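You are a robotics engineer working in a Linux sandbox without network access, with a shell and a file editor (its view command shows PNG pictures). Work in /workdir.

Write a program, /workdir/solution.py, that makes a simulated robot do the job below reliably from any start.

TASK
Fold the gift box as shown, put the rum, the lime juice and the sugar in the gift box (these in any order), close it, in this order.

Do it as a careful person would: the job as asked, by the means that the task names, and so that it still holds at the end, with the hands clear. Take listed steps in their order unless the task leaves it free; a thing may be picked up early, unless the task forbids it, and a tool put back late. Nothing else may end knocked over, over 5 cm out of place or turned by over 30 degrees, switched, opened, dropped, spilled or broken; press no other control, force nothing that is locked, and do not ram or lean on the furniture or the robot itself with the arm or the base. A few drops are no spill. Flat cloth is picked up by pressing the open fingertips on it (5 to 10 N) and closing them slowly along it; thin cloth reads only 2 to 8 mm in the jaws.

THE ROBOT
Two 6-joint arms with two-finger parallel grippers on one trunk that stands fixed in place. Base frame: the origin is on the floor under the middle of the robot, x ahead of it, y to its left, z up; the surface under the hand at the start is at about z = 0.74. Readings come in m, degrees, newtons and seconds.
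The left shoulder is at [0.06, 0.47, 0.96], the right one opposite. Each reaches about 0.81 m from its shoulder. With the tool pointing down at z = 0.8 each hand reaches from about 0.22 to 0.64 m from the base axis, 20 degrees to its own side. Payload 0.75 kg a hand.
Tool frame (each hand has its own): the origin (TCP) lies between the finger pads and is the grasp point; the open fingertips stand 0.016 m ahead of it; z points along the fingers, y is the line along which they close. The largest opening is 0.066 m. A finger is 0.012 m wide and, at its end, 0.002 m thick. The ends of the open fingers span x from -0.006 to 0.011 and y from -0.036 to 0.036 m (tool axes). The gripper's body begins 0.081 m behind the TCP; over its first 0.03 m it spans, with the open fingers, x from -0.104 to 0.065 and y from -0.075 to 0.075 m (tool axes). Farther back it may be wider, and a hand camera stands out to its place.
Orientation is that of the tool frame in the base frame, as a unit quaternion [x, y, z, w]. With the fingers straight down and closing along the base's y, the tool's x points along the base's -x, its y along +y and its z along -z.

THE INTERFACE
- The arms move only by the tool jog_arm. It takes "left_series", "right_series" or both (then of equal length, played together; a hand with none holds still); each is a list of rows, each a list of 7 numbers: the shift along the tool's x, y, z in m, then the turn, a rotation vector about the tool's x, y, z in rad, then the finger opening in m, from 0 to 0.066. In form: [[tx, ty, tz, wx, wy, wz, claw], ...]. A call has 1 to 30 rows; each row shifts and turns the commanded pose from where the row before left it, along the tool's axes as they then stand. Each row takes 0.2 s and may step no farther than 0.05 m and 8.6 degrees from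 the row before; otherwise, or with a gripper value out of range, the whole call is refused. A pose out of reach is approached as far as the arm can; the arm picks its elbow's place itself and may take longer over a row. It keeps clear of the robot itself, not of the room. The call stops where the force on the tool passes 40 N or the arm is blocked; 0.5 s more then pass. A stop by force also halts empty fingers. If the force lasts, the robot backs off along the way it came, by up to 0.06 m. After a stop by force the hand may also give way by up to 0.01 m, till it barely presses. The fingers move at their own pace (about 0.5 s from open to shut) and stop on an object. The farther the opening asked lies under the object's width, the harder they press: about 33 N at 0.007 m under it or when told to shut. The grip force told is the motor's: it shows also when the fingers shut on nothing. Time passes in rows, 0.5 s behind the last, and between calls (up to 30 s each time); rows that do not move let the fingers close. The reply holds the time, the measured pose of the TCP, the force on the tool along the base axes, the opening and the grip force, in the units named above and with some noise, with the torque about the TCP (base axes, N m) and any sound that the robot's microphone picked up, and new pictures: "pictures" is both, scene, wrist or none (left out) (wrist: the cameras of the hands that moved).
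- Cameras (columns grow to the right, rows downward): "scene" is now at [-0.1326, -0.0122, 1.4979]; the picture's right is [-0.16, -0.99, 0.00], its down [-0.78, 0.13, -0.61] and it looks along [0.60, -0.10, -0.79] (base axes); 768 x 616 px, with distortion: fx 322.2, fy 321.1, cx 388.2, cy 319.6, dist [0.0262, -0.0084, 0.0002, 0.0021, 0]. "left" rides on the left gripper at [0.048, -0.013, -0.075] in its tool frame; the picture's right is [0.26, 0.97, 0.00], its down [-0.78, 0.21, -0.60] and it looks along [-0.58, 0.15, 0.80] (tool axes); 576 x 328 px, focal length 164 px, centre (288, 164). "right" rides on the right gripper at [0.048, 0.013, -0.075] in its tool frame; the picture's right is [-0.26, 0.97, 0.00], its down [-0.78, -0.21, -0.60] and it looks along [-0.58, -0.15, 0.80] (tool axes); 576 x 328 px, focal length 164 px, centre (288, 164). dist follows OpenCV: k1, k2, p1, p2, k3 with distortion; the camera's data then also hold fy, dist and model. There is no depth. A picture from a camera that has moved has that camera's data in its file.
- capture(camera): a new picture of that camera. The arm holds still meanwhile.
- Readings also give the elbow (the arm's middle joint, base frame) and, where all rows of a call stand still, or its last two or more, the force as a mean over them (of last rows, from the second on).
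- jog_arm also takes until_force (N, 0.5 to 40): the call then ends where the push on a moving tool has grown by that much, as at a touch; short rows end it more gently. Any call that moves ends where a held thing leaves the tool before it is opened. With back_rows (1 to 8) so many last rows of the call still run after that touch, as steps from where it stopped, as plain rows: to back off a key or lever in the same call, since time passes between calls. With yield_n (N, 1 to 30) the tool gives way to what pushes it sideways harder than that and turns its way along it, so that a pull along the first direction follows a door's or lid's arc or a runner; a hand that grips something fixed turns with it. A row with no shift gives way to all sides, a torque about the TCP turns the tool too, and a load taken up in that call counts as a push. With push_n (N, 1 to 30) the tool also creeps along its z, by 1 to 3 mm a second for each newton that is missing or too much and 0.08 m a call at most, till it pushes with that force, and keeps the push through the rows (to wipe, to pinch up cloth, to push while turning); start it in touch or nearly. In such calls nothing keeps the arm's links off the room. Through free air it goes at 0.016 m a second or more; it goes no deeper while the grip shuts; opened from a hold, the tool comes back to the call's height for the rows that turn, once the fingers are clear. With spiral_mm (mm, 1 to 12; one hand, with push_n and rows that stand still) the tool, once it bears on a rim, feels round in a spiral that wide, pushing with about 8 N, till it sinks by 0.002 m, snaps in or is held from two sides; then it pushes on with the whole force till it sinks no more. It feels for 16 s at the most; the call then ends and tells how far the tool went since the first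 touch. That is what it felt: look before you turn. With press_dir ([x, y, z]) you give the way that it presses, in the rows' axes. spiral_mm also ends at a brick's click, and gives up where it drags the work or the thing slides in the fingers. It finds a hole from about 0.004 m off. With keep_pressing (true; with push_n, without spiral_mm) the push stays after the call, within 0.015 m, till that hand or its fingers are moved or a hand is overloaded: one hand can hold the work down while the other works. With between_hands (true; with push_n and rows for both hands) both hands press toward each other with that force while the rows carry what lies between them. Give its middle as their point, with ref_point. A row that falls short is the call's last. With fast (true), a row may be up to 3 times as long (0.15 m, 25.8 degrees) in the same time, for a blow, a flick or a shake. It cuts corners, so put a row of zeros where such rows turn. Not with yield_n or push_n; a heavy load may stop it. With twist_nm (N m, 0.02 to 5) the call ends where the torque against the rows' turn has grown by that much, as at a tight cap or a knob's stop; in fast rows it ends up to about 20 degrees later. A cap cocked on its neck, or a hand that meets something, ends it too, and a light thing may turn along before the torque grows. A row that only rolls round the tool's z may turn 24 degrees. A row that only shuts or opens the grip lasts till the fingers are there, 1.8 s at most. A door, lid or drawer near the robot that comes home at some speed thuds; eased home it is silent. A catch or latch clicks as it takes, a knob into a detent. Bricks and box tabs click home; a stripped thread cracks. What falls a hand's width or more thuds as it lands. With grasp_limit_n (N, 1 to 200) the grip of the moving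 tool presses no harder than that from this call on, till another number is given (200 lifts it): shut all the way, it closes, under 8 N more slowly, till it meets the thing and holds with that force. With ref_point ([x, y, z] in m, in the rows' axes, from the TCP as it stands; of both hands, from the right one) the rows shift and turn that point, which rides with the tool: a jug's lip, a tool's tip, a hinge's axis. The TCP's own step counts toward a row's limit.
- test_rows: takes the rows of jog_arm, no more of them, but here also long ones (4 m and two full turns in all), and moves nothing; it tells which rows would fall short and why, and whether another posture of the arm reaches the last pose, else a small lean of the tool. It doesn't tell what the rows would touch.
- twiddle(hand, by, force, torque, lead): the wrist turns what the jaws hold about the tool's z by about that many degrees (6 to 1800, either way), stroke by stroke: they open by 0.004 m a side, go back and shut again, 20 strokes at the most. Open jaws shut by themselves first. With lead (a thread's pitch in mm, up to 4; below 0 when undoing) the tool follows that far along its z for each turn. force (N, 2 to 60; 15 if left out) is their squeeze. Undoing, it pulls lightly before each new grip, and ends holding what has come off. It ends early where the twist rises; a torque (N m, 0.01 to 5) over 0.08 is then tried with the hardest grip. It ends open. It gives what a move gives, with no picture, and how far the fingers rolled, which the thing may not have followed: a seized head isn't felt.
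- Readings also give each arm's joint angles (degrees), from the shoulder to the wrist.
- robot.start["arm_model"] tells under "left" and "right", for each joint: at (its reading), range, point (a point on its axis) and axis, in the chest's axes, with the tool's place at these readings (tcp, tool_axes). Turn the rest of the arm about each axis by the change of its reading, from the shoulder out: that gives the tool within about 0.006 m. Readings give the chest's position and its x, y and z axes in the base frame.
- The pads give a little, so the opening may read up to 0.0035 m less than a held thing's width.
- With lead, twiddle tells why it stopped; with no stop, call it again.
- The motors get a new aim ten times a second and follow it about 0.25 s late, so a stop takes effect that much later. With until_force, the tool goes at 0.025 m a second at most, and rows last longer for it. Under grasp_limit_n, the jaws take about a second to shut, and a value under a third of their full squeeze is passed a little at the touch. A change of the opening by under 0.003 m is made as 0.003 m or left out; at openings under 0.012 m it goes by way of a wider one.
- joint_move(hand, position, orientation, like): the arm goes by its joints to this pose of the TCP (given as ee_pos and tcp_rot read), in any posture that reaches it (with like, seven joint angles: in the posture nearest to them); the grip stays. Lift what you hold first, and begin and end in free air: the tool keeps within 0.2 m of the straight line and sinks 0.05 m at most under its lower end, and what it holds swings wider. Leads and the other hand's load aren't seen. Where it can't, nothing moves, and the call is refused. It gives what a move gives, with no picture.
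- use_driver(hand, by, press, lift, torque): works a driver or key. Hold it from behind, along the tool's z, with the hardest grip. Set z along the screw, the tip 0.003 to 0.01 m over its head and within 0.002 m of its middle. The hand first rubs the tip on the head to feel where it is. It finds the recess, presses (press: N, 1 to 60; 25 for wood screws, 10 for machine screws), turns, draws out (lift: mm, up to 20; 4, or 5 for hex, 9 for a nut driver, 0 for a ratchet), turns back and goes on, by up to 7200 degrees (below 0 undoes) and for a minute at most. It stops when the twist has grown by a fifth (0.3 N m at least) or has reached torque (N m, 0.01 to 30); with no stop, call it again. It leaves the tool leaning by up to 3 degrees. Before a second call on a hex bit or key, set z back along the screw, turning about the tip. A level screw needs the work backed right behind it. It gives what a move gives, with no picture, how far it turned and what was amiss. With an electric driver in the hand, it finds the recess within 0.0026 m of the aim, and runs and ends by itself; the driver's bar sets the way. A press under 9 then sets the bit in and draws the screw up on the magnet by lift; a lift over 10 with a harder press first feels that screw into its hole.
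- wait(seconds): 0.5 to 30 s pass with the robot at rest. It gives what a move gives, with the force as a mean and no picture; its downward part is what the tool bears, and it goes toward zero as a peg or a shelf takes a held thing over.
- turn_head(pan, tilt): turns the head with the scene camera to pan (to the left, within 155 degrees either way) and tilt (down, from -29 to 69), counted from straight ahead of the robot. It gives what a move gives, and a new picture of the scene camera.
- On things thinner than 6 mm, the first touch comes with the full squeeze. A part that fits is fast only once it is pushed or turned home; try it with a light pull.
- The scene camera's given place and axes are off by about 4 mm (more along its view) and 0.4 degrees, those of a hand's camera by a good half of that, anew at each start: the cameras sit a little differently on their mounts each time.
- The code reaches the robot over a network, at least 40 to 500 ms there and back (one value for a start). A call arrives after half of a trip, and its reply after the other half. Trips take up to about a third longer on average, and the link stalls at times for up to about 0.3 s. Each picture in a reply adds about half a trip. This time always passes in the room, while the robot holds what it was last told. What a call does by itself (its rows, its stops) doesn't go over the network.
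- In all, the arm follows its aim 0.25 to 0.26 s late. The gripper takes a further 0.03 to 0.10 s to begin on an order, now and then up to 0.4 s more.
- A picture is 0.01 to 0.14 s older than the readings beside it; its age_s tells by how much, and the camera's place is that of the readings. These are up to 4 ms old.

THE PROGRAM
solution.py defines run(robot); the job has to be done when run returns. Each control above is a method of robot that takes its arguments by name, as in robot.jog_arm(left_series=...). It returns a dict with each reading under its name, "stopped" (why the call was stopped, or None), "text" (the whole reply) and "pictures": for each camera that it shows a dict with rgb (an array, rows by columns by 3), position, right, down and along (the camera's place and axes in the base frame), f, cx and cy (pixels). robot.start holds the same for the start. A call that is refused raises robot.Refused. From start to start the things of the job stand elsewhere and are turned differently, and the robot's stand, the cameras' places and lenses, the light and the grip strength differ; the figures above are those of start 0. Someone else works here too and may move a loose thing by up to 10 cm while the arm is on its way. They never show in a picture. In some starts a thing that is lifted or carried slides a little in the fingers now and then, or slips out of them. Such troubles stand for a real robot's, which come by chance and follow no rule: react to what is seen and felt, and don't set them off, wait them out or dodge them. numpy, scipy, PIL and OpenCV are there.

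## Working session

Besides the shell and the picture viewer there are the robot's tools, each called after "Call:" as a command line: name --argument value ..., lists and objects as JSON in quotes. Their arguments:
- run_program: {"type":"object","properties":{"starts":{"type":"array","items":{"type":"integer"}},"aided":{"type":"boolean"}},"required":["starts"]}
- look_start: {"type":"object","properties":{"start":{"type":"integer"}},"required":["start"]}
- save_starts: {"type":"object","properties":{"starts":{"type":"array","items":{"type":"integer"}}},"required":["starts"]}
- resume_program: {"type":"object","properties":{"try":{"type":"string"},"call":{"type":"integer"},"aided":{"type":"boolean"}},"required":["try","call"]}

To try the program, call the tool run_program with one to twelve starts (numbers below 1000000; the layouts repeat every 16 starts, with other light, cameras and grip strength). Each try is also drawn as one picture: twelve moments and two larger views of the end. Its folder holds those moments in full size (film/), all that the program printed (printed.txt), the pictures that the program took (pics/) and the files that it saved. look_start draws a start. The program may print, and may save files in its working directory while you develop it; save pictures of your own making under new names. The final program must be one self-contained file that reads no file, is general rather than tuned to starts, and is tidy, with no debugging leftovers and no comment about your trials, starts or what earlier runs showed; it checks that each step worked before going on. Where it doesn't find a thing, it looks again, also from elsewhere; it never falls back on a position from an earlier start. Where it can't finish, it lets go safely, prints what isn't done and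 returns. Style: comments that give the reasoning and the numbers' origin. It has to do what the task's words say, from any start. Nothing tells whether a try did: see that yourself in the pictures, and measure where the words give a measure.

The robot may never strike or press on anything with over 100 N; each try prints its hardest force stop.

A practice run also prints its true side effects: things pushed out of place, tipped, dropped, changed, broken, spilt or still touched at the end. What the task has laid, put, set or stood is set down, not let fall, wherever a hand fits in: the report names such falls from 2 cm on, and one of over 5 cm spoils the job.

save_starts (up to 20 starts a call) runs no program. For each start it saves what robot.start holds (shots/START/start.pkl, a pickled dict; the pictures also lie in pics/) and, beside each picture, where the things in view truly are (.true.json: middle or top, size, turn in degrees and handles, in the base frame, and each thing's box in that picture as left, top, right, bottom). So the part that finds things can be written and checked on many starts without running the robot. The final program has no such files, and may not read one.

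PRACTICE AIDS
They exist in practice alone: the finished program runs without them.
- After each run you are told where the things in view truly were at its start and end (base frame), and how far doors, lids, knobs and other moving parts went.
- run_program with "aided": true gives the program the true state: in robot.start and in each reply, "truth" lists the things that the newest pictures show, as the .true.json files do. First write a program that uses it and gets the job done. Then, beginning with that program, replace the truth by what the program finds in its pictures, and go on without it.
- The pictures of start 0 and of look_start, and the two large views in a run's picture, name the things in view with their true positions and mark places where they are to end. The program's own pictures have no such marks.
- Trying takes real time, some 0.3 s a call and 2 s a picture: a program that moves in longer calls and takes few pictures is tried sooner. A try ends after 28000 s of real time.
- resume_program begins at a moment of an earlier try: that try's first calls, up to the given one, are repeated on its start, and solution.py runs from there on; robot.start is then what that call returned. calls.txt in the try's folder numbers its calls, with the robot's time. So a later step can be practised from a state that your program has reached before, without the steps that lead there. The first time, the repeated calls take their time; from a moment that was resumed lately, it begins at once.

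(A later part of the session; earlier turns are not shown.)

```bash
cd /workdir; ls; wc -l dev/*.py; cat dev/motion.py
```

```text
dev
pics
runs
shots
solution.py
start0
     9 dev/an1.py
    30 dev/an2.py
    23 dev/an3.py
    19 dev/an4.py
    25 dev/an5.py
    20 dev/an6.py
    30 dev/base0.py
   109 dev/dbg.py
    78 dev/dry.py
    50 dev/exp.py
   120 dev/exp_old.py
    33 dev/geo.py
    22 dev/it0.py
    17 dev/it1.py
     9 dev/it2.py
   115 dev/items.py
   817 dev/job.py
   105 dev/job_old.py
   325 dev/job_v058.py
   470 dev/job_v075.py
   759 dev/job_v078.py
   817 dev/job_v089.py
    21 dev/kin0.py
   270 dev/motion.py
   200 dev/motion_old.py
     9 dev/off.py
    17 dev/pick.py
    26 dev/replay.py
     3 dev/run.py
    19 dev/sheet.py
   323 dev/vision.py
  4890 total
import re
from functools import partial

import numpy as np
import cv2
from scipy.spatial.transform import Rotation

HANDS = ("left", "right")
TABLE = 0.74
TIP = 0.016
OPEN = 0.066


def turn(vec):
    """Rotation matrix of a rotation vector."""
    return cv2.Rodrigues(np.asarray(vec, float))[0]


def turn_between(a, b):
    """Rotation vector (outer axes) that takes orientation a to orientation b."""
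    return Rotation.from_matrix(b @ a.T).as_rotvec()


def unit(v):
    v = np.asarray(v, float)
    return v / np.linalg.norm(v)


def frame(rot=np.eye(3), pos=(0, 0, 0)):
    m = np.eye(4)
    m[:3, :3], m[:3, 3] = rot, pos
    return m


def inverse(m):
    return frame(m[:3, :3].T, -m[:3, :3].T @ m[:3, 3])


def apply(m, points):
    return np.asarray(points, float) @ m[:3, :3].T + m[:3, 3]


def blend(a, b, s):
    return frame(turn(s * turn_between(a[:3, :3], b[:3, :3])) @ a[:3, :3], a[:3, 3] + s * (b[:3, 3] - a[:3, 3]))


def gap(a, b):
    return np.linalg.norm(a[:3, 3] - b[:3, 3]), np.degrees(np.linalg.norm(turn_between(a[:3, :3], b[:3, :3])))


TO_TIP = frame(pos=(0, 0, TIP))
MOVING = [0, 1, 3, 4, 5, 6]
MAX_ROLL, SPARE_ROLL = np.radians([170, 22])
STIFFNESS = np.array([155.0, 155, 155, 80, 80, 80])


class Stop(Exception):
    """A step can't go on as planned."""


class Arm:
    """Kinematics of one arm; all poses are those of the point between the fingertips."""

    def __init__(self, name, start):
        self.name = name
        model, chest = start["arm_model"][name], np.array(start["chest position"])
        self.axes = np.array([unit(model["axis"][j]) for j in MOVING])
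        self.points = np.array(model["point"])[MOVING] + chest
        self.q0 = np.radians(model["at"])[MOVING]
        self.limits = np.radians(model["range"])[MOVING]
        self.limits[5] += [-SPARE_ROLL, SPARE_ROLL]
        u, _, vt = np.linalg.svd(np.array(model["tool_axes"]).T)
        self.home = frame(u @ vt, np.array(model["tcp"]) + chest) @ TO_TIP
        self.error = np.zeros(6)
        self.friction = np.radians([[0, -0.4, 0, 0, -0.2, 0], [0.2, 1.15, 0.58, 0.25, 0.35, 0.25]]).T.copy()
        self.doubt = np.tile(np.diag(np.radians([0.5, 0.15]) ** 2), (6, 1, 1))
        self.read(start)
        self.resync()
        self.opening = float(np.clip(self.width, 0, OPEN))

    def read(self, reply):
        n = self.name
        self.reading = frame(Rotation.from_quat(reply[n + "_tcp_rot"]).as_matrix(), reply[n + "_ee_pos"]) @ TO_TIP
        self.q = self.solve(self.reading, np.radians(reply[n + "_joint angles"])[MOVING])[0]
        self.width = reply[n + "_gripper_width"]
        self.force = np.array(reply[n + "_contact_force"])

    def resync(self):
        """The robot now commands the pose that it measures."""
        self.command, self.goal = self.reading.copy(), self.q.copy()
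        self.slack, self.load, self.travel = np.zeros((3, 6))
        self.push = np.zeros(3)

    @property
    def pose(self):
        return self.forward(self.q + self.error)[0]

    @property
    def aim(self):
        return self.forward(self.goal + self.error)[0]

    def forward(self, q):
        rot, pos, axes, points = np.eye(3), np.zeros(3), [], []
        for axis, point, angle in zip(self.axes, self.points, q - self.q0):
            axes.append(rot @ axis)
            points.append(rot @ point + pos)
            step = turn(axis * angle)
            pos = pos + rot @ (point - step @ point)
            rot = rot @ step
        pose, axes, points = frame(rot, pos) @ self.home, np.array(axes), np.array(points)
        return pose, np.vstack([np.cross(axes, pose[:3, 3] - points).T, axes.T]), points

    def solve(self, pose, q, rounds=40):
        for _ in range(rounds):
            now, jac, _ = self.forward(q)
            miss = np.r_[pose[:3, 3] - now[:3, 3], cv2.Rodrigues(pose[:3, :3] @ now[:3, :3].T)[0].ravel()]
            if np.abs(miss).max() < 2e-5:
                break
            step = np.linalg.solve(jac.T @ jac + 1e-5 * np.eye(6), jac.T @ miss)
            q = np.clip(q + step * min(1, 0.3 / np.abs(step).max()), *self.limits.T)
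        return q, np.abs(miss).max()

    def posture(self, pose):
        """True joint angles for a pose, with the elbow up and the wrist bent down; None if out of reach."""
        for roll in (0, 2, -2):
            q, miss = self.solve(pose, np.array([0.7, 0.5, 1.7, 0, 0.9, roll]))
            if miss < 1e-3 and q[4] > 0 and abs(q[3]) < 2.3:
                return q
        return None

    def follow(self, poses, q):
        """True joint angles along these poses, going on from q."""
        path = []
        for pose in poses:
            q, miss = self.solve(pose, q)
            if miss > 2e-3:
                raise Stop(f"the {self.name} hand can't reach {pose[:3, 3].round(3)}")
            path.append(q)
        return path

    def lead(self, path, forces):
        """Commands that make the joints follow this path and the tips push with these forces."""
        commands = []
        for q, force in zip(path, forces):
            q = np.r_[q[:5], np.clip(q[5], -MAX_ROLL, MAX_ROLL)]
            step, load = q - self.error - self.goal, self.forward(q)[1][:3].T @ force / STIFFNESS
            self.slack = np.clip(self.slack + 12 * step + 3 * (load - self.load), -self.friction[:, 1], self.friction[:, 1])
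            self.travel = np.where(step * self.travel >= 0, self.travel, 0) + step
            self.goal, self.load, self.push = q - self.error, load, force
            commands.append(self.forward(self.goal + self.friction[:, 0] + self.slack + load)[0])
        return commands

    def learn(self, moved):
        """After a move through free air, what each joint lags is its friction plus its unbalanced weight."""
        lag = self.solve(self.command, self.q)[0] - self.q
        for j in range(6):
            self.doubt[j] += np.diag(np.radians([0.3, 0.03]) ** 2) * min(1.0, moved / 0.15)
            if abs(self.travel[j]) < np.radians(1.0) or (j in (3, 5) and abs(self.q[4]) < 0.25):
                continue
            seen = np.array([1.0, np.sign(self.travel[j])])
            gain = self.doubt[j] @ seen / (seen @ self.doubt[j] @ seen + np.radians(0.13) ** 2)
            self.friction[j] += gain * (lag[j] - seen @ self.friction[j])
            self.doubt[j] -= np.outer(gain, seen @ self.doubt[j])
        self.friction[:, 1] = np.maximum(self.friction[:, 1], np.radians(0.05))

    def rows(self, commands):
        rows, last = [], self.command @ inverse(TO_TIP)
        for command in commands:
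            now = command @ inverse(TO_TIP)
            step = inverse(last) @ now
            rows.append([*map(float, step[:3, 3]), *map(float, Rotation.from_matrix(step[:3, :3]).as_rotvec()), self.opening])
            last = now
        return rows


def sample(start, waypoints, step, step_deg=6.0):
    poses = []
    for end in waypoints:
        dist, angle = gap(start, end)
        n = max(1, int(np.ceil(max(dist / step, angle / step_deg) - 1e-6)))
        poses += [blend(start, end, (i + 1) / n) for i in range(n)]
        start = end
    return poses


class Body:
    def __init__(self, robot):
        self.robot = robot
        self.arms = {h: Arm(h, robot.start) for h in HANDS}
        self.clicks, self.carrying = 0, False

    def take(self, reply):
        self.clicks += str(reply.get("heard", "")).count("click")
        for arm in self.arms.values():
            arm.read(reply)
        if reply["stopped"]:
            for arm in self.arms.values():
                arm.resync()
            raise Stop(reply["stopped"])

    def play(self, hand, commands, **options):
        arm, other = self.arms[hand], self.arms[HANDS[hand == "left"]]
        state, pinning = (arm.goal, arm.slack, arm.load, arm.push), other.push
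        while commands:
            commands = sample(arm.command, commands, 0.04, 8.0)
            rows, arm.command = arm.rows(commands[:30]), commands[:30][-1]
            try:
                self.take(self.robot.jog_arm(**{hand + "_series": rows}, **options))
                commands = commands[30:]
            except Stop as stop:
                # Board that springs out from between the fingers ends a call as a dropped thing does.
                if self.carrying or "left the tool" not in str(stop):
                    raise
                row = re.search(r"row (\d+)", str(stop))
                commands = commands[min(int(row[1]) if row else 1, len(commands) - 1):] if len(commands) > 1 else []
                if pinning.any():
                    self.press(other.name, pinning, 2)
                arm.goal, arm.slack, arm.load, arm.push = state

    def move(self, hand, waypoints, step=0.02, opening=None, push=None, **options):
        """Along straight lines; push is a force (base axes) or a function of the pose that gives one."""
        arm = self.arms[hand]
        poses = sample(arm.aim, waypoints, step)
        moved = gap(arm.aim, poses[-1])[0]
        if opening is not None:
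            arm.opening = float(opening)
        forces = [np.zeros(3) if push is None else push(p) if callable(push) else np.array(push, float) for p in poses]
        self.play(hand, arm.lead(arm.follow(poses, arm.goal + arm.error), forces), **options)
        if push is None:
            arm.learn(moved)

    def trace(self, hand, poses, forces, **options):
        """One row a pose, each with the force (base axes) that the tips are to exert there."""
        arm = self.arms[hand]
        self.play(hand, arm.lead(arm.follow(poses, arm.goal + arm.error), forces), **options)

    def together(self, paths, force):
        """Both hands at once along their poses (30 at most), each pushing with this force."""
        series = {}
        for hand, poses in paths.items():
            arm = self.arms[hand]
            commands = arm.lead(arm.follow(poses, arm.goal + arm.error), [force] * len(poses))
            series[hand + "_series"], arm.command = arm.rows(commands), commands[-1]
        self.take(self.robot.jog_arm(**series))

    def swing(self, hand, pose, opening=None):
        """Through free air by the joints, which can't run into the wrist's singular pose or a joint's end."""
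        arm = self.arms[hand]
        start, end = arm.goal + arm.error, arm.posture(pose)
        if end is None:
            raise Stop(f"the {hand} hand can't reach {pose[:3, 3].round(3)}")
        moved = gap(arm.aim, pose)[0]
        n = int(max(moved / 0.025, np.abs(end - start).max() / 0.1)) + 2
        if opening is not None:
            arm.opening = float(opening)
        ease = np.sin(np.linspace(0, np.pi / 2, n + 1)[1:])
        self.play(hand, arm.lead([start + s * (end - start) for s in ease], np.zeros((n, 3))))
        arm.learn(moved)

    def press(self, hand, force, rows=4, **options):
        """Lean on what the tips touch with this force (base axes), without dragging it."""
        arm = self.arms[hand]
        arm.goal, arm.load = arm.q.copy(), np.zeros(6)
        goal = arm.lead([arm.q + arm.error], [np.array(force, float)])[0]
        self.play(hand, [blend(arm.command, goal, (i + 1) / rows) for i in range(rows)], **options)

    def grip(self, hand, opening, rows=3, **options):
        arm = self.arms[hand]
        arm.opening = float(opening)
        self.play(hand, [arm.command] * rows, **options)
```

```bash
cd /workdir; cat dev/vision.py
```

```text
BOARD = 0.003


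def mirrored(outline):
    return outline + [(-u, v) for u, v in reversed(outline)]


def blank_panels():
    """name: (parent, point of the crease, axis about which it folds up, outline), in mm."""
    panels = {
        "floor": (None, (0, 0), (1, 0), mirrored([(91.5, -96.7), (91.5, 96.7)])),
        "front wall": ("floor", (0, 96.7), (1, 0), mirrored([(91.5, 96.7), (91.5, 149.6)])),
        "wall top": ("front wall", (0, 149.6), (1, 0), mirrored([(89.5, 149.6), (89.3, 156.4)])),
        "inner wall": ("wall top", (0, 156.4), (1, 0), mirrored([(89.3, 156.4), (87, 208.4)])),
        "back wall": ("floor", (0, -96.7), (-1, 0), mirrored([(91.5, -149.6), (91.5, -96.7)])),
        "lid": ("back wall", (0, -149.6), (-1, 0), mirrored([(87.2, -332.6), (87.2, -149.6)])),
        "flap": ("lid", (0, -332.6), (-1, 0), mirrored([(71.5, -376.6), (85.5, -332.6)])),
    }
    side = [(91.5, -93.1), (144.7, -93.1), (144.7, 93.1), (91.5, 93.1)]
    ear = [(93, 93.1), (143.5, 93.1), (143.5, 135), (135, 151.5), (93, 151.5)]
    wing = [(87.2, -330), (132.4, -312), (132.4, -207), (122, -186), (107, -167), (87.2, -154)]
    tab = [(32, 208.4), (65, 208.4), (62, 211.5), (35, 211.5)]
    for name, s in (("far", 1), ("near", -1)):
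        panels[name + " side"] = ("floor", (s * 91.5, 0), (0, -s), [(s * u, v) for u, v in side])
        panels[name + " front ear"] = (name + " side", (0, 93.1), (1, 0), [(s * u, v) for u, v in ear])
        panels[name + " back ear"] = (name + " side", (0, -93.1), (-1, 0), [(s * u, -v) for u, v in ear])
        panels[name + " tab"] = ("inner wall", (0, 208.4), (1, 0), [(s * u, v) for u, v in tab])
        panels[name + " wing"] = ("lid", (s * 87.2, 0), (0, -s), [(s * u, v) for u, v in wing])
    return panels


class Panel:
    """A convex piece of board, in the coordinates of the flat blank."""

    def __init__(self, parent, crease, axis, outline):
        self.parent = parent
        self.crease = np.array([crease[0] / 1000, crease[1] / 1000, BOARD / 2])
        self.axis = np.array([*axis, 0.0])
        corners = np.c_[np.array(outline) / 1000, np.zeros(len(outline))]
        self.corners = np.vstack([corners, corners + [0, 0, BOARD]])
        normals, offsets, rim = [[0, 0, 1], [0, 0, -1]], [BOARD, 0], []
        for a, b in zip(corners, np.roll(corners, -1, 0)):
            out = unit(np.cross(b - a, [0, 0, 1]))
            out *= np.sign(out @ (a - corners.mean(0)))
            normals.append(out)
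            offsets.append(out @ a)
            n = max(1, round(np.linalg.norm(b - a) / 0.005))
            for s in (np.arange(n) + 0.5) / n:
                rim += [[a + s * (b - a) + [0, 0, z], unit(b - a), out, [0, 0, up]] for z, up in ((0, -1), (BOARD, 1))]
        self.normals, self.offsets = np.array(normals, float), np.array(offsets)
        self.rim = np.array(rim, float)

    def hit(self, origin, rays):
        """Distance along each ray to the panel; inf where it misses."""
        rate = rays @ self.normals.T
        at = (self.offsets - self.normals @ origin) / np.where(np.abs(rate) < 1e-9, 1e-9, rate)
        enter, leave = np.where(rate < 0, at, 0).max(1), np.where(rate >= 0, at, np.inf).min(1)
        return np.where(enter < leave, enter, np.inf)


PANELS = {name: Panel(*spec) for name, spec in blank_panels().items()}


def folded(pose, angles):
    """Pose of each panel, for the floor's pose and the creases' angles (degrees)."""
    poses = {"floor": pose}
    for name, panel in PANELS.items():
        if panel.parent:
            rot = turn(panel.axis * np.radians(angles.get(name, 0.0)))
            poses[name] = poses[panel.parent] @ frame(rot, panel.crease - rot @ panel.crease)
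    return poses


class View:
    """A picture with its camera."""

    def __init__(self, picture):
        u, _, vt = np.linalg.svd(np.array([picture["right"], picture["down"], picture["along"]], float).T)
        self.pose = frame(u @ vt, picture["position"])
        self.focal = np.array([picture["f"], picture.get("fy") or picture["f"]], float)
        self.centre = np.array([picture["cx"], picture["cy"]], float) - 0.5
        self.dist = np.array(picture["dist"] if picture.get("dist") is not None else np.zeros(5), float)
        self.rgb = cv2.GaussianBlur(np.asarray(picture["rgb"], np.float32), (0, 0), 0.7)
        self.size = np.array(self.rgb.shape[1::-1])

    def pixels(self, points):
        """Pixels of points given in the camera's axes."""
        x, y = points[..., 0] / points[..., 2], points[..., 1] / points[..., 2]
        k1, k2, p1, p2, k3 = self.dist
        r2 = np.minimum(x * x + y * y, 3.0)
        grow = 1 + r2 * (k1 + r2 * (k2 + r2 * k3))
        bent = [x * grow + 2 * p1 * x * y + p2 * (r2 + 2 * x * x), y * grow + p1 * (r2 + 2 * y * y) + 2 * p2 * x * y]
        return np.stack(bent, -1) * self.focal + self.centre

    def rays(self, pixels):
        rays = np.c_[(pixels - self.centre) / self.focal, np.ones(len(pixels))]
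        for _ in range(5 if self.dist.any() else 0):
            rays[:, :2] += (pixels - self.pixels(rays)) / self.focal
        return rays

    def colours(self, pixels):
        grid = pixels.reshape(len(pixels), -1, 2).astype(np.float32)
        return cv2.remap(self.rgb, grid[..., 0], grid[..., 1], cv2.INTER_LINEAR).reshape(*pixels.shape[:-1], 3)

    def inside(self, pixels, margin=1):
        return ((pixels >= margin) & (pixels <= self.size - 1 - margin)).all(-1)


def depth(poses, rays):
    """Distance to the board along rays from the origin, for panel poses in the camera's axes."""
    return np.min([PANELS[n].hit(inverse(m)[:3, 3], rays @ m[:3, :3]) for n, m in poses.items()], 0)


def silhouette(view, poses):
    """Points of the board's outline against its background: panel names, flat places, pixels, outward normals."""
    names, places, pixels, normals = [], [], [], []
    for name, m in poses.items():
        rim = PANELS[name].rim
        point, along, out, up = apply(m, rim[:, 0]), *(rim[:, i] @ m[:3, :3].T for i in (1, 2, 3))
        # An edge is a contour where just one of its two faces looks at the camera.
        keep = ((point * out).sum(1) * (point * up).sum(1) < 0) & (point[:, 2] > 0.03)
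        point, away = point[keep], np.cross(point, along)[keep]
        away *= np.sign((away * (out + up)[keep]).sum(1))[:, None]
        names += [name] * len(point)
        places.append(rim[keep, 0])
        pixels.append(view.pixels(point))
        normals.append(away[:, :2] / np.linalg.norm(away[:, :2], axis=1, keepdims=True))
    names, places, pixels, normals = np.array(names), np.vstack(places), np.vstack(pixels), np.vstack(normals)
    keep = view.inside(pixels, 4)
    for off in (1.0, 4.0):
        keep[keep] = np.isinf(depth(poses, view.rays(pixels[keep] + off * normals[keep])))
    return names[keep], places[keep], pixels[keep], normals[keep]


def find_edges(view, pixels, normals, reach):
    """How far out along each normal the board's brown gives way to the table; nan where it doesn't."""
    offs = np.arange(-reach - 4, reach + 5.0)
    path = pixels[:, None] + offs[None, :, None] * normals[:, None]
    rgb = view.colours(path)
    light, brown = rgb.sum(2) + 1, rgb[..., 0] - rgb[..., 2]
    n = 2 * reach + 1
    before, after = (lambda a: (a[:, :n] + a[:, 1:n + 1]) / 2), (lambda a: (a[:, 7:n + 7] + a[:, 8:]) / 2)
    tint = brown / light
    seen = view.inside(path)
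    good = seen[:, :n] & seen[:, 8:] & (before(tint) > 0.06) & (before(tint) - after(tint) > 0.025)
    good &= (after(light) > 0.4 * before(light)) & (before(brown) > after(brown) + 12)
    slope = np.where(good, brown[:, 3:n + 3] - brown[:, 5:n + 5], 0)
    best = (slope / (1 + (offs[4:-4] / reach) ** 2)).argmax(1)
    rows = np.arange(len(best))
    around = np.stack([brown[rows, best + 3 + k] - brown[rows, best + 5 + k] for k in (-2, -1, 0, 1, 2)], 1).clip(0) ** 2
    fine = around @ np.arange(-2, 3) / (around.sum(1) + 1e-6)
    return np.where(slope[rows, best] > 3, offs[best + 4] + fine, np.nan)


def fit(view, model, x, reaches):
    """Fits model(x) -> panel poses in the camera's axes to the outline seen; x is counted in standard deviations.

    Returns x, its covariance and how many outline points agree, of how many that nothing dark hides."""
    info, agree, total = np.eye(len(x)), 0, 0
    for reach in reaches:
        names, places, pixels, normals = silhouette(view, model(x))
        if len(names) < 8:
            return x, np.eye(len(x)), 0, 0
        offs = find_edges(view, pixels, normals, reach)
        ok = np.isfinite(offs)
        light = np.minimum(*(view.colours(pixels + k * normals).sum(1) for k in (-3, 3)))
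        total = int((ok | (light > 0.45 * np.percentile(light, 90))).sum())
        names, places, normals, goal = names[ok], places[ok], normals[ok], (pixels + offs[:, None] * normals)[ok]
        groups = {n: names == n for n in set(names)}

        def misses(x):
            poses, points = model(x), np.zeros((len(places), 3))
            for n, rows in groups.items():
                points[rows] = apply(poses[n], places[rows])
            return ((view.pixels(points) - goal) * normals).sum(1)

        miss = misses(x)
        jac = np.stack([(misses(x + d) - miss) / 1e-3 for d in np.eye(len(x)) * 1e-3], 1)
        step = np.zeros(len(x))
        for scale in np.array([1, 0.5, 0.3, 0.2, 0.2]) * max(reach, 4):
            weight = 0.3 / (1 + ((miss + jac @ step) / scale) ** 2) ** 2 / max(1.0, scale / 2) ** 2
            info = jac.T @ (jac * weight[:, None]) + np.eye(len(x))
            step = -np.linalg.solve(info, jac.T @ (weight * miss) + x)
        x = x + step
        agree = int((np.abs(miss + jac @ step) < 1.2).sum())
    return x, np.linalg.inv(info), agree, total


def nudged(pose, x):
    """The pose shifted by x[:3] and turned about its own origin by x[3:6], in outer axes."""
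    return frame(turn(x[3:6]) @ pose[:3, :3], pose[:3, 3] + x[:3])


JOINTS = {"left": slice(0, 6), "right": slice(12, 18)}
MOUNT = {"left": slice(6, 12), "right": slice(18, 24), "scene": slice(24, 30)}
BOX = slice(30, 34)


class Tracker:
    """Kalman filter over the joints' zero errors, the cameras' mounts and the box's place (x, y, z, yaw)."""

    def __init__(self, body):
        self.body = body
        hand = [np.radians(2.0)] * 6 + [0.002] * 3 + [np.radians(0.25)] * 3
        self.cov = np.diag(np.array(hand * 2 + [0.004] * 3 + [np.radians(0.4)] * 3 + [0.01, 0.01, 0.001, 0.05]) ** 2)
        self.state = np.zeros(34)
        self.state[BOX] = [0.4, 0, TABLE, 0]
        self.angles, self.unsure = dict.fromkeys(PANELS, 0.0), {}

    @staticmethod
    def box_at(state):
        return frame(turn([0, 0, state[BOX][3]]), state[BOX][:3])

    @property
    def box(self):
        return self.box_at(self.state)

    def place(self, pose):
        self.state[BOX] = [*pose[:2, 3], self.state[BOX][2], np.arctan2(pose[1, 0], pose[0, 0])]

    def loosen(self, shift=0.004, yaw=0.02):
        self.cov[BOX, BOX] += np.diag([shift, shift, 0, yaw]) ** 2

    def camera(self, name, view, state):
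        if name == "scene":
            return view.pose @ nudged(np.eye(4), state[MOUNT[name]])
        arm = self.body.arms[name]
        return arm.forward(arm.q + state[JOINTS[name]])[0] @ nudged(inverse(arm.reading) @ view.pose, state[MOUNT[name]])

    def capture(self, name):
        return View(self.body.robot.capture(camera=name)["pictures"][name])

    def expect(self, spread, angles):
        """Takes these creases to stand at these angles, give or take spread (degrees)."""
        self.angles.update(angles)
        self.unsure.update(dict.fromkeys(angles, spread))

    def look(self, name, view=None, tries=1, options=({},)):
        """Updates the estimate from a picture; tells whether the box was seen where it was thought to be.

        options are other states of the creases that may hold; the one that explains the outline best is kept."""
        view = view or self.capture(name)
        unsure = {k: spread for k, spread in self.unsure.items() if spread} | {k: 8.0 for option in options for k in option}
        root, n, spread = np.linalg.cholesky(self.cov), len(self.state), np.array(list(unsure.values()))
        # Play in the joints makes each picture's camera pose a little its own.
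        play = np.array([0.0007] * 3 + [0.003] * 3) * (0.2 if name == "scene" else 1)

        def angles(x, option):
            known = self.angles | option
            return known | {k: known[k] + d for k, d in zip(unsure, x[n + 6:] * spread)}

        def model(x, option):
            state = self.state + root @ x[:n]
            camera = nudged(self.camera(name, view, state), x[n:n + 6] * play)
            return folded(inverse(camera) @ self.box_at(state), angles(x, option))

        fits = []
        for i in range(tries + 1):
            guess = np.r_[np.random.default_rng(i).normal(size=n) * (i > 1), np.zeros(6 + len(unsure))]
            reaches = [10, 6, 3, 3] if i == 0 else [30, 30, 20, 12, 6, 3, 3]
            fits += [(*fit(view, lambda x: model(x, option), guess, reaches), option) for option in options]
            x, cov, agree, total, option = max(fits, key=lambda f: f[2] - 0.5 * (f[3] - f[2]) - 0.5 * f[0] @ f[0])
            if agree > 0.75 * total:
                break
        good = agree >= 40 and agree > 0.4 * total
        self.last = (name, agree, total, round(float(np.linalg.norm(x)), 1), good)
        self.shown = (view, model(x, option))
        if good:
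            self.angles = angles(x, option)
            self.unsure |= dict(zip(unsure, np.maximum(spread * np.sqrt(np.diag(cov))[n + 6:], 2.0)))
            self.state, self.cov = self.state + root @ x[:n], root @ cov[:n, :n] @ root.T
            for hand, arm in self.body.arms.items():
                arm.error = self.state[JOINTS[hand]].copy()
        return good

    def search(self, yaws, options=({},)):
        """Finds the box anywhere on the table in a scene picture, trying these turns (degrees)."""
        view = self.capture("scene")
        camera = self.camera("scene", view, self.state)
        rgb = plan_view(view, camera, TABLE)
        tint = tint_of(rgb) - np.median(tint_of(rgb[OPEN_TABLE]))
        brown = np.clip((tint - 0.04) / 0.025, -1, 1) * (rgb.sum(2) > 0.6 * np.median(rgb[OPEN_TABLE].sum(1)))
        brown = np.where((brown > 0) & (rgb[..., 1] > rgb[..., 0]), 0, brown).astype(np.float32)
        best, half = (-np.inf,), 110
        for yaw in yaws:
            pose, mask = frame(turn([0, 0, np.radians(yaw)]), self.box[:3, 3]), np.zeros((2 * half + 1,) * 2, np.uint8)
            for name, m in folded(pose, self.angles).items():
                rays = apply(m, PANELS[name].corners) - camera[:3, 3]
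                shade = camera[:2, 3] + rays[:, :2] * (TABLE - camera[2, 3]) / rays[:, 2:] - pose[:2, 3]
                cv2.fillConvexPoly(mask, cv2.convexHull(np.round(shade[:, ::-1] / CELL + half).astype(np.int32)), 1)
            score = cv2.filter2D(brown, -1, 2.0 * mask - cv2.dilate(mask, np.ones((13, 13))), borderType=cv2.BORDER_CONSTANT)
            cell = np.unravel_index(score.argmax(), score.shape)
            if score[cell] > best[0]:
                best = score[cell], frame(pose[:3, :3], [*GRID[cell], TABLE])
        self.place(best[1])
        self.loosen(0.01, 0.05)
        return self.look("scene", view, 4, options)


CELL = 0.004
GRID = np.stack(np.meshgrid(np.arange(0.1, 0.86, CELL), np.arange(-0.68, 0.68, CELL), indexing="ij"), -1)
OPEN_TABLE = (np.abs(GRID[..., 0] - 0.43) < 0.12) & (np.abs(np.abs(GRID[..., 1]) - 0.45) < 0.15)


def plan_view(view, camera, height):
    """The picture as seen from straight above, for what lies at this height."""
    return view.colours(view.pixels(apply(inverse(camera), np.dstack([GRID, np.full(GRID.shape[:2], height)]))))


def tint_of(rgb):
    return (rgb[..., 0] - rgb[..., 2]) / (rgb.sum(-1) + 1)


def table_edge(view, camera):
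    """x from which on the table is seen to be there."""
    rgb = plan_view(view, camera, TABLE)
    usual = np.median(rgb[OPEN_TABLE], 0)
    light = rgb.sum(2) / usual.sum()
    bare = (np.abs(tint_of(rgb) - tint_of(usual)) < 0.035) & (light > 0.7) & (light < 1.4)
    share = bare[:, OPEN_TABLE.any(0)].mean(1)
    return GRID[np.flatnonzero((share < 0.35) & (GRID[:, 0, 0] < 0.34))[-1] + 1, 0, 0]
```

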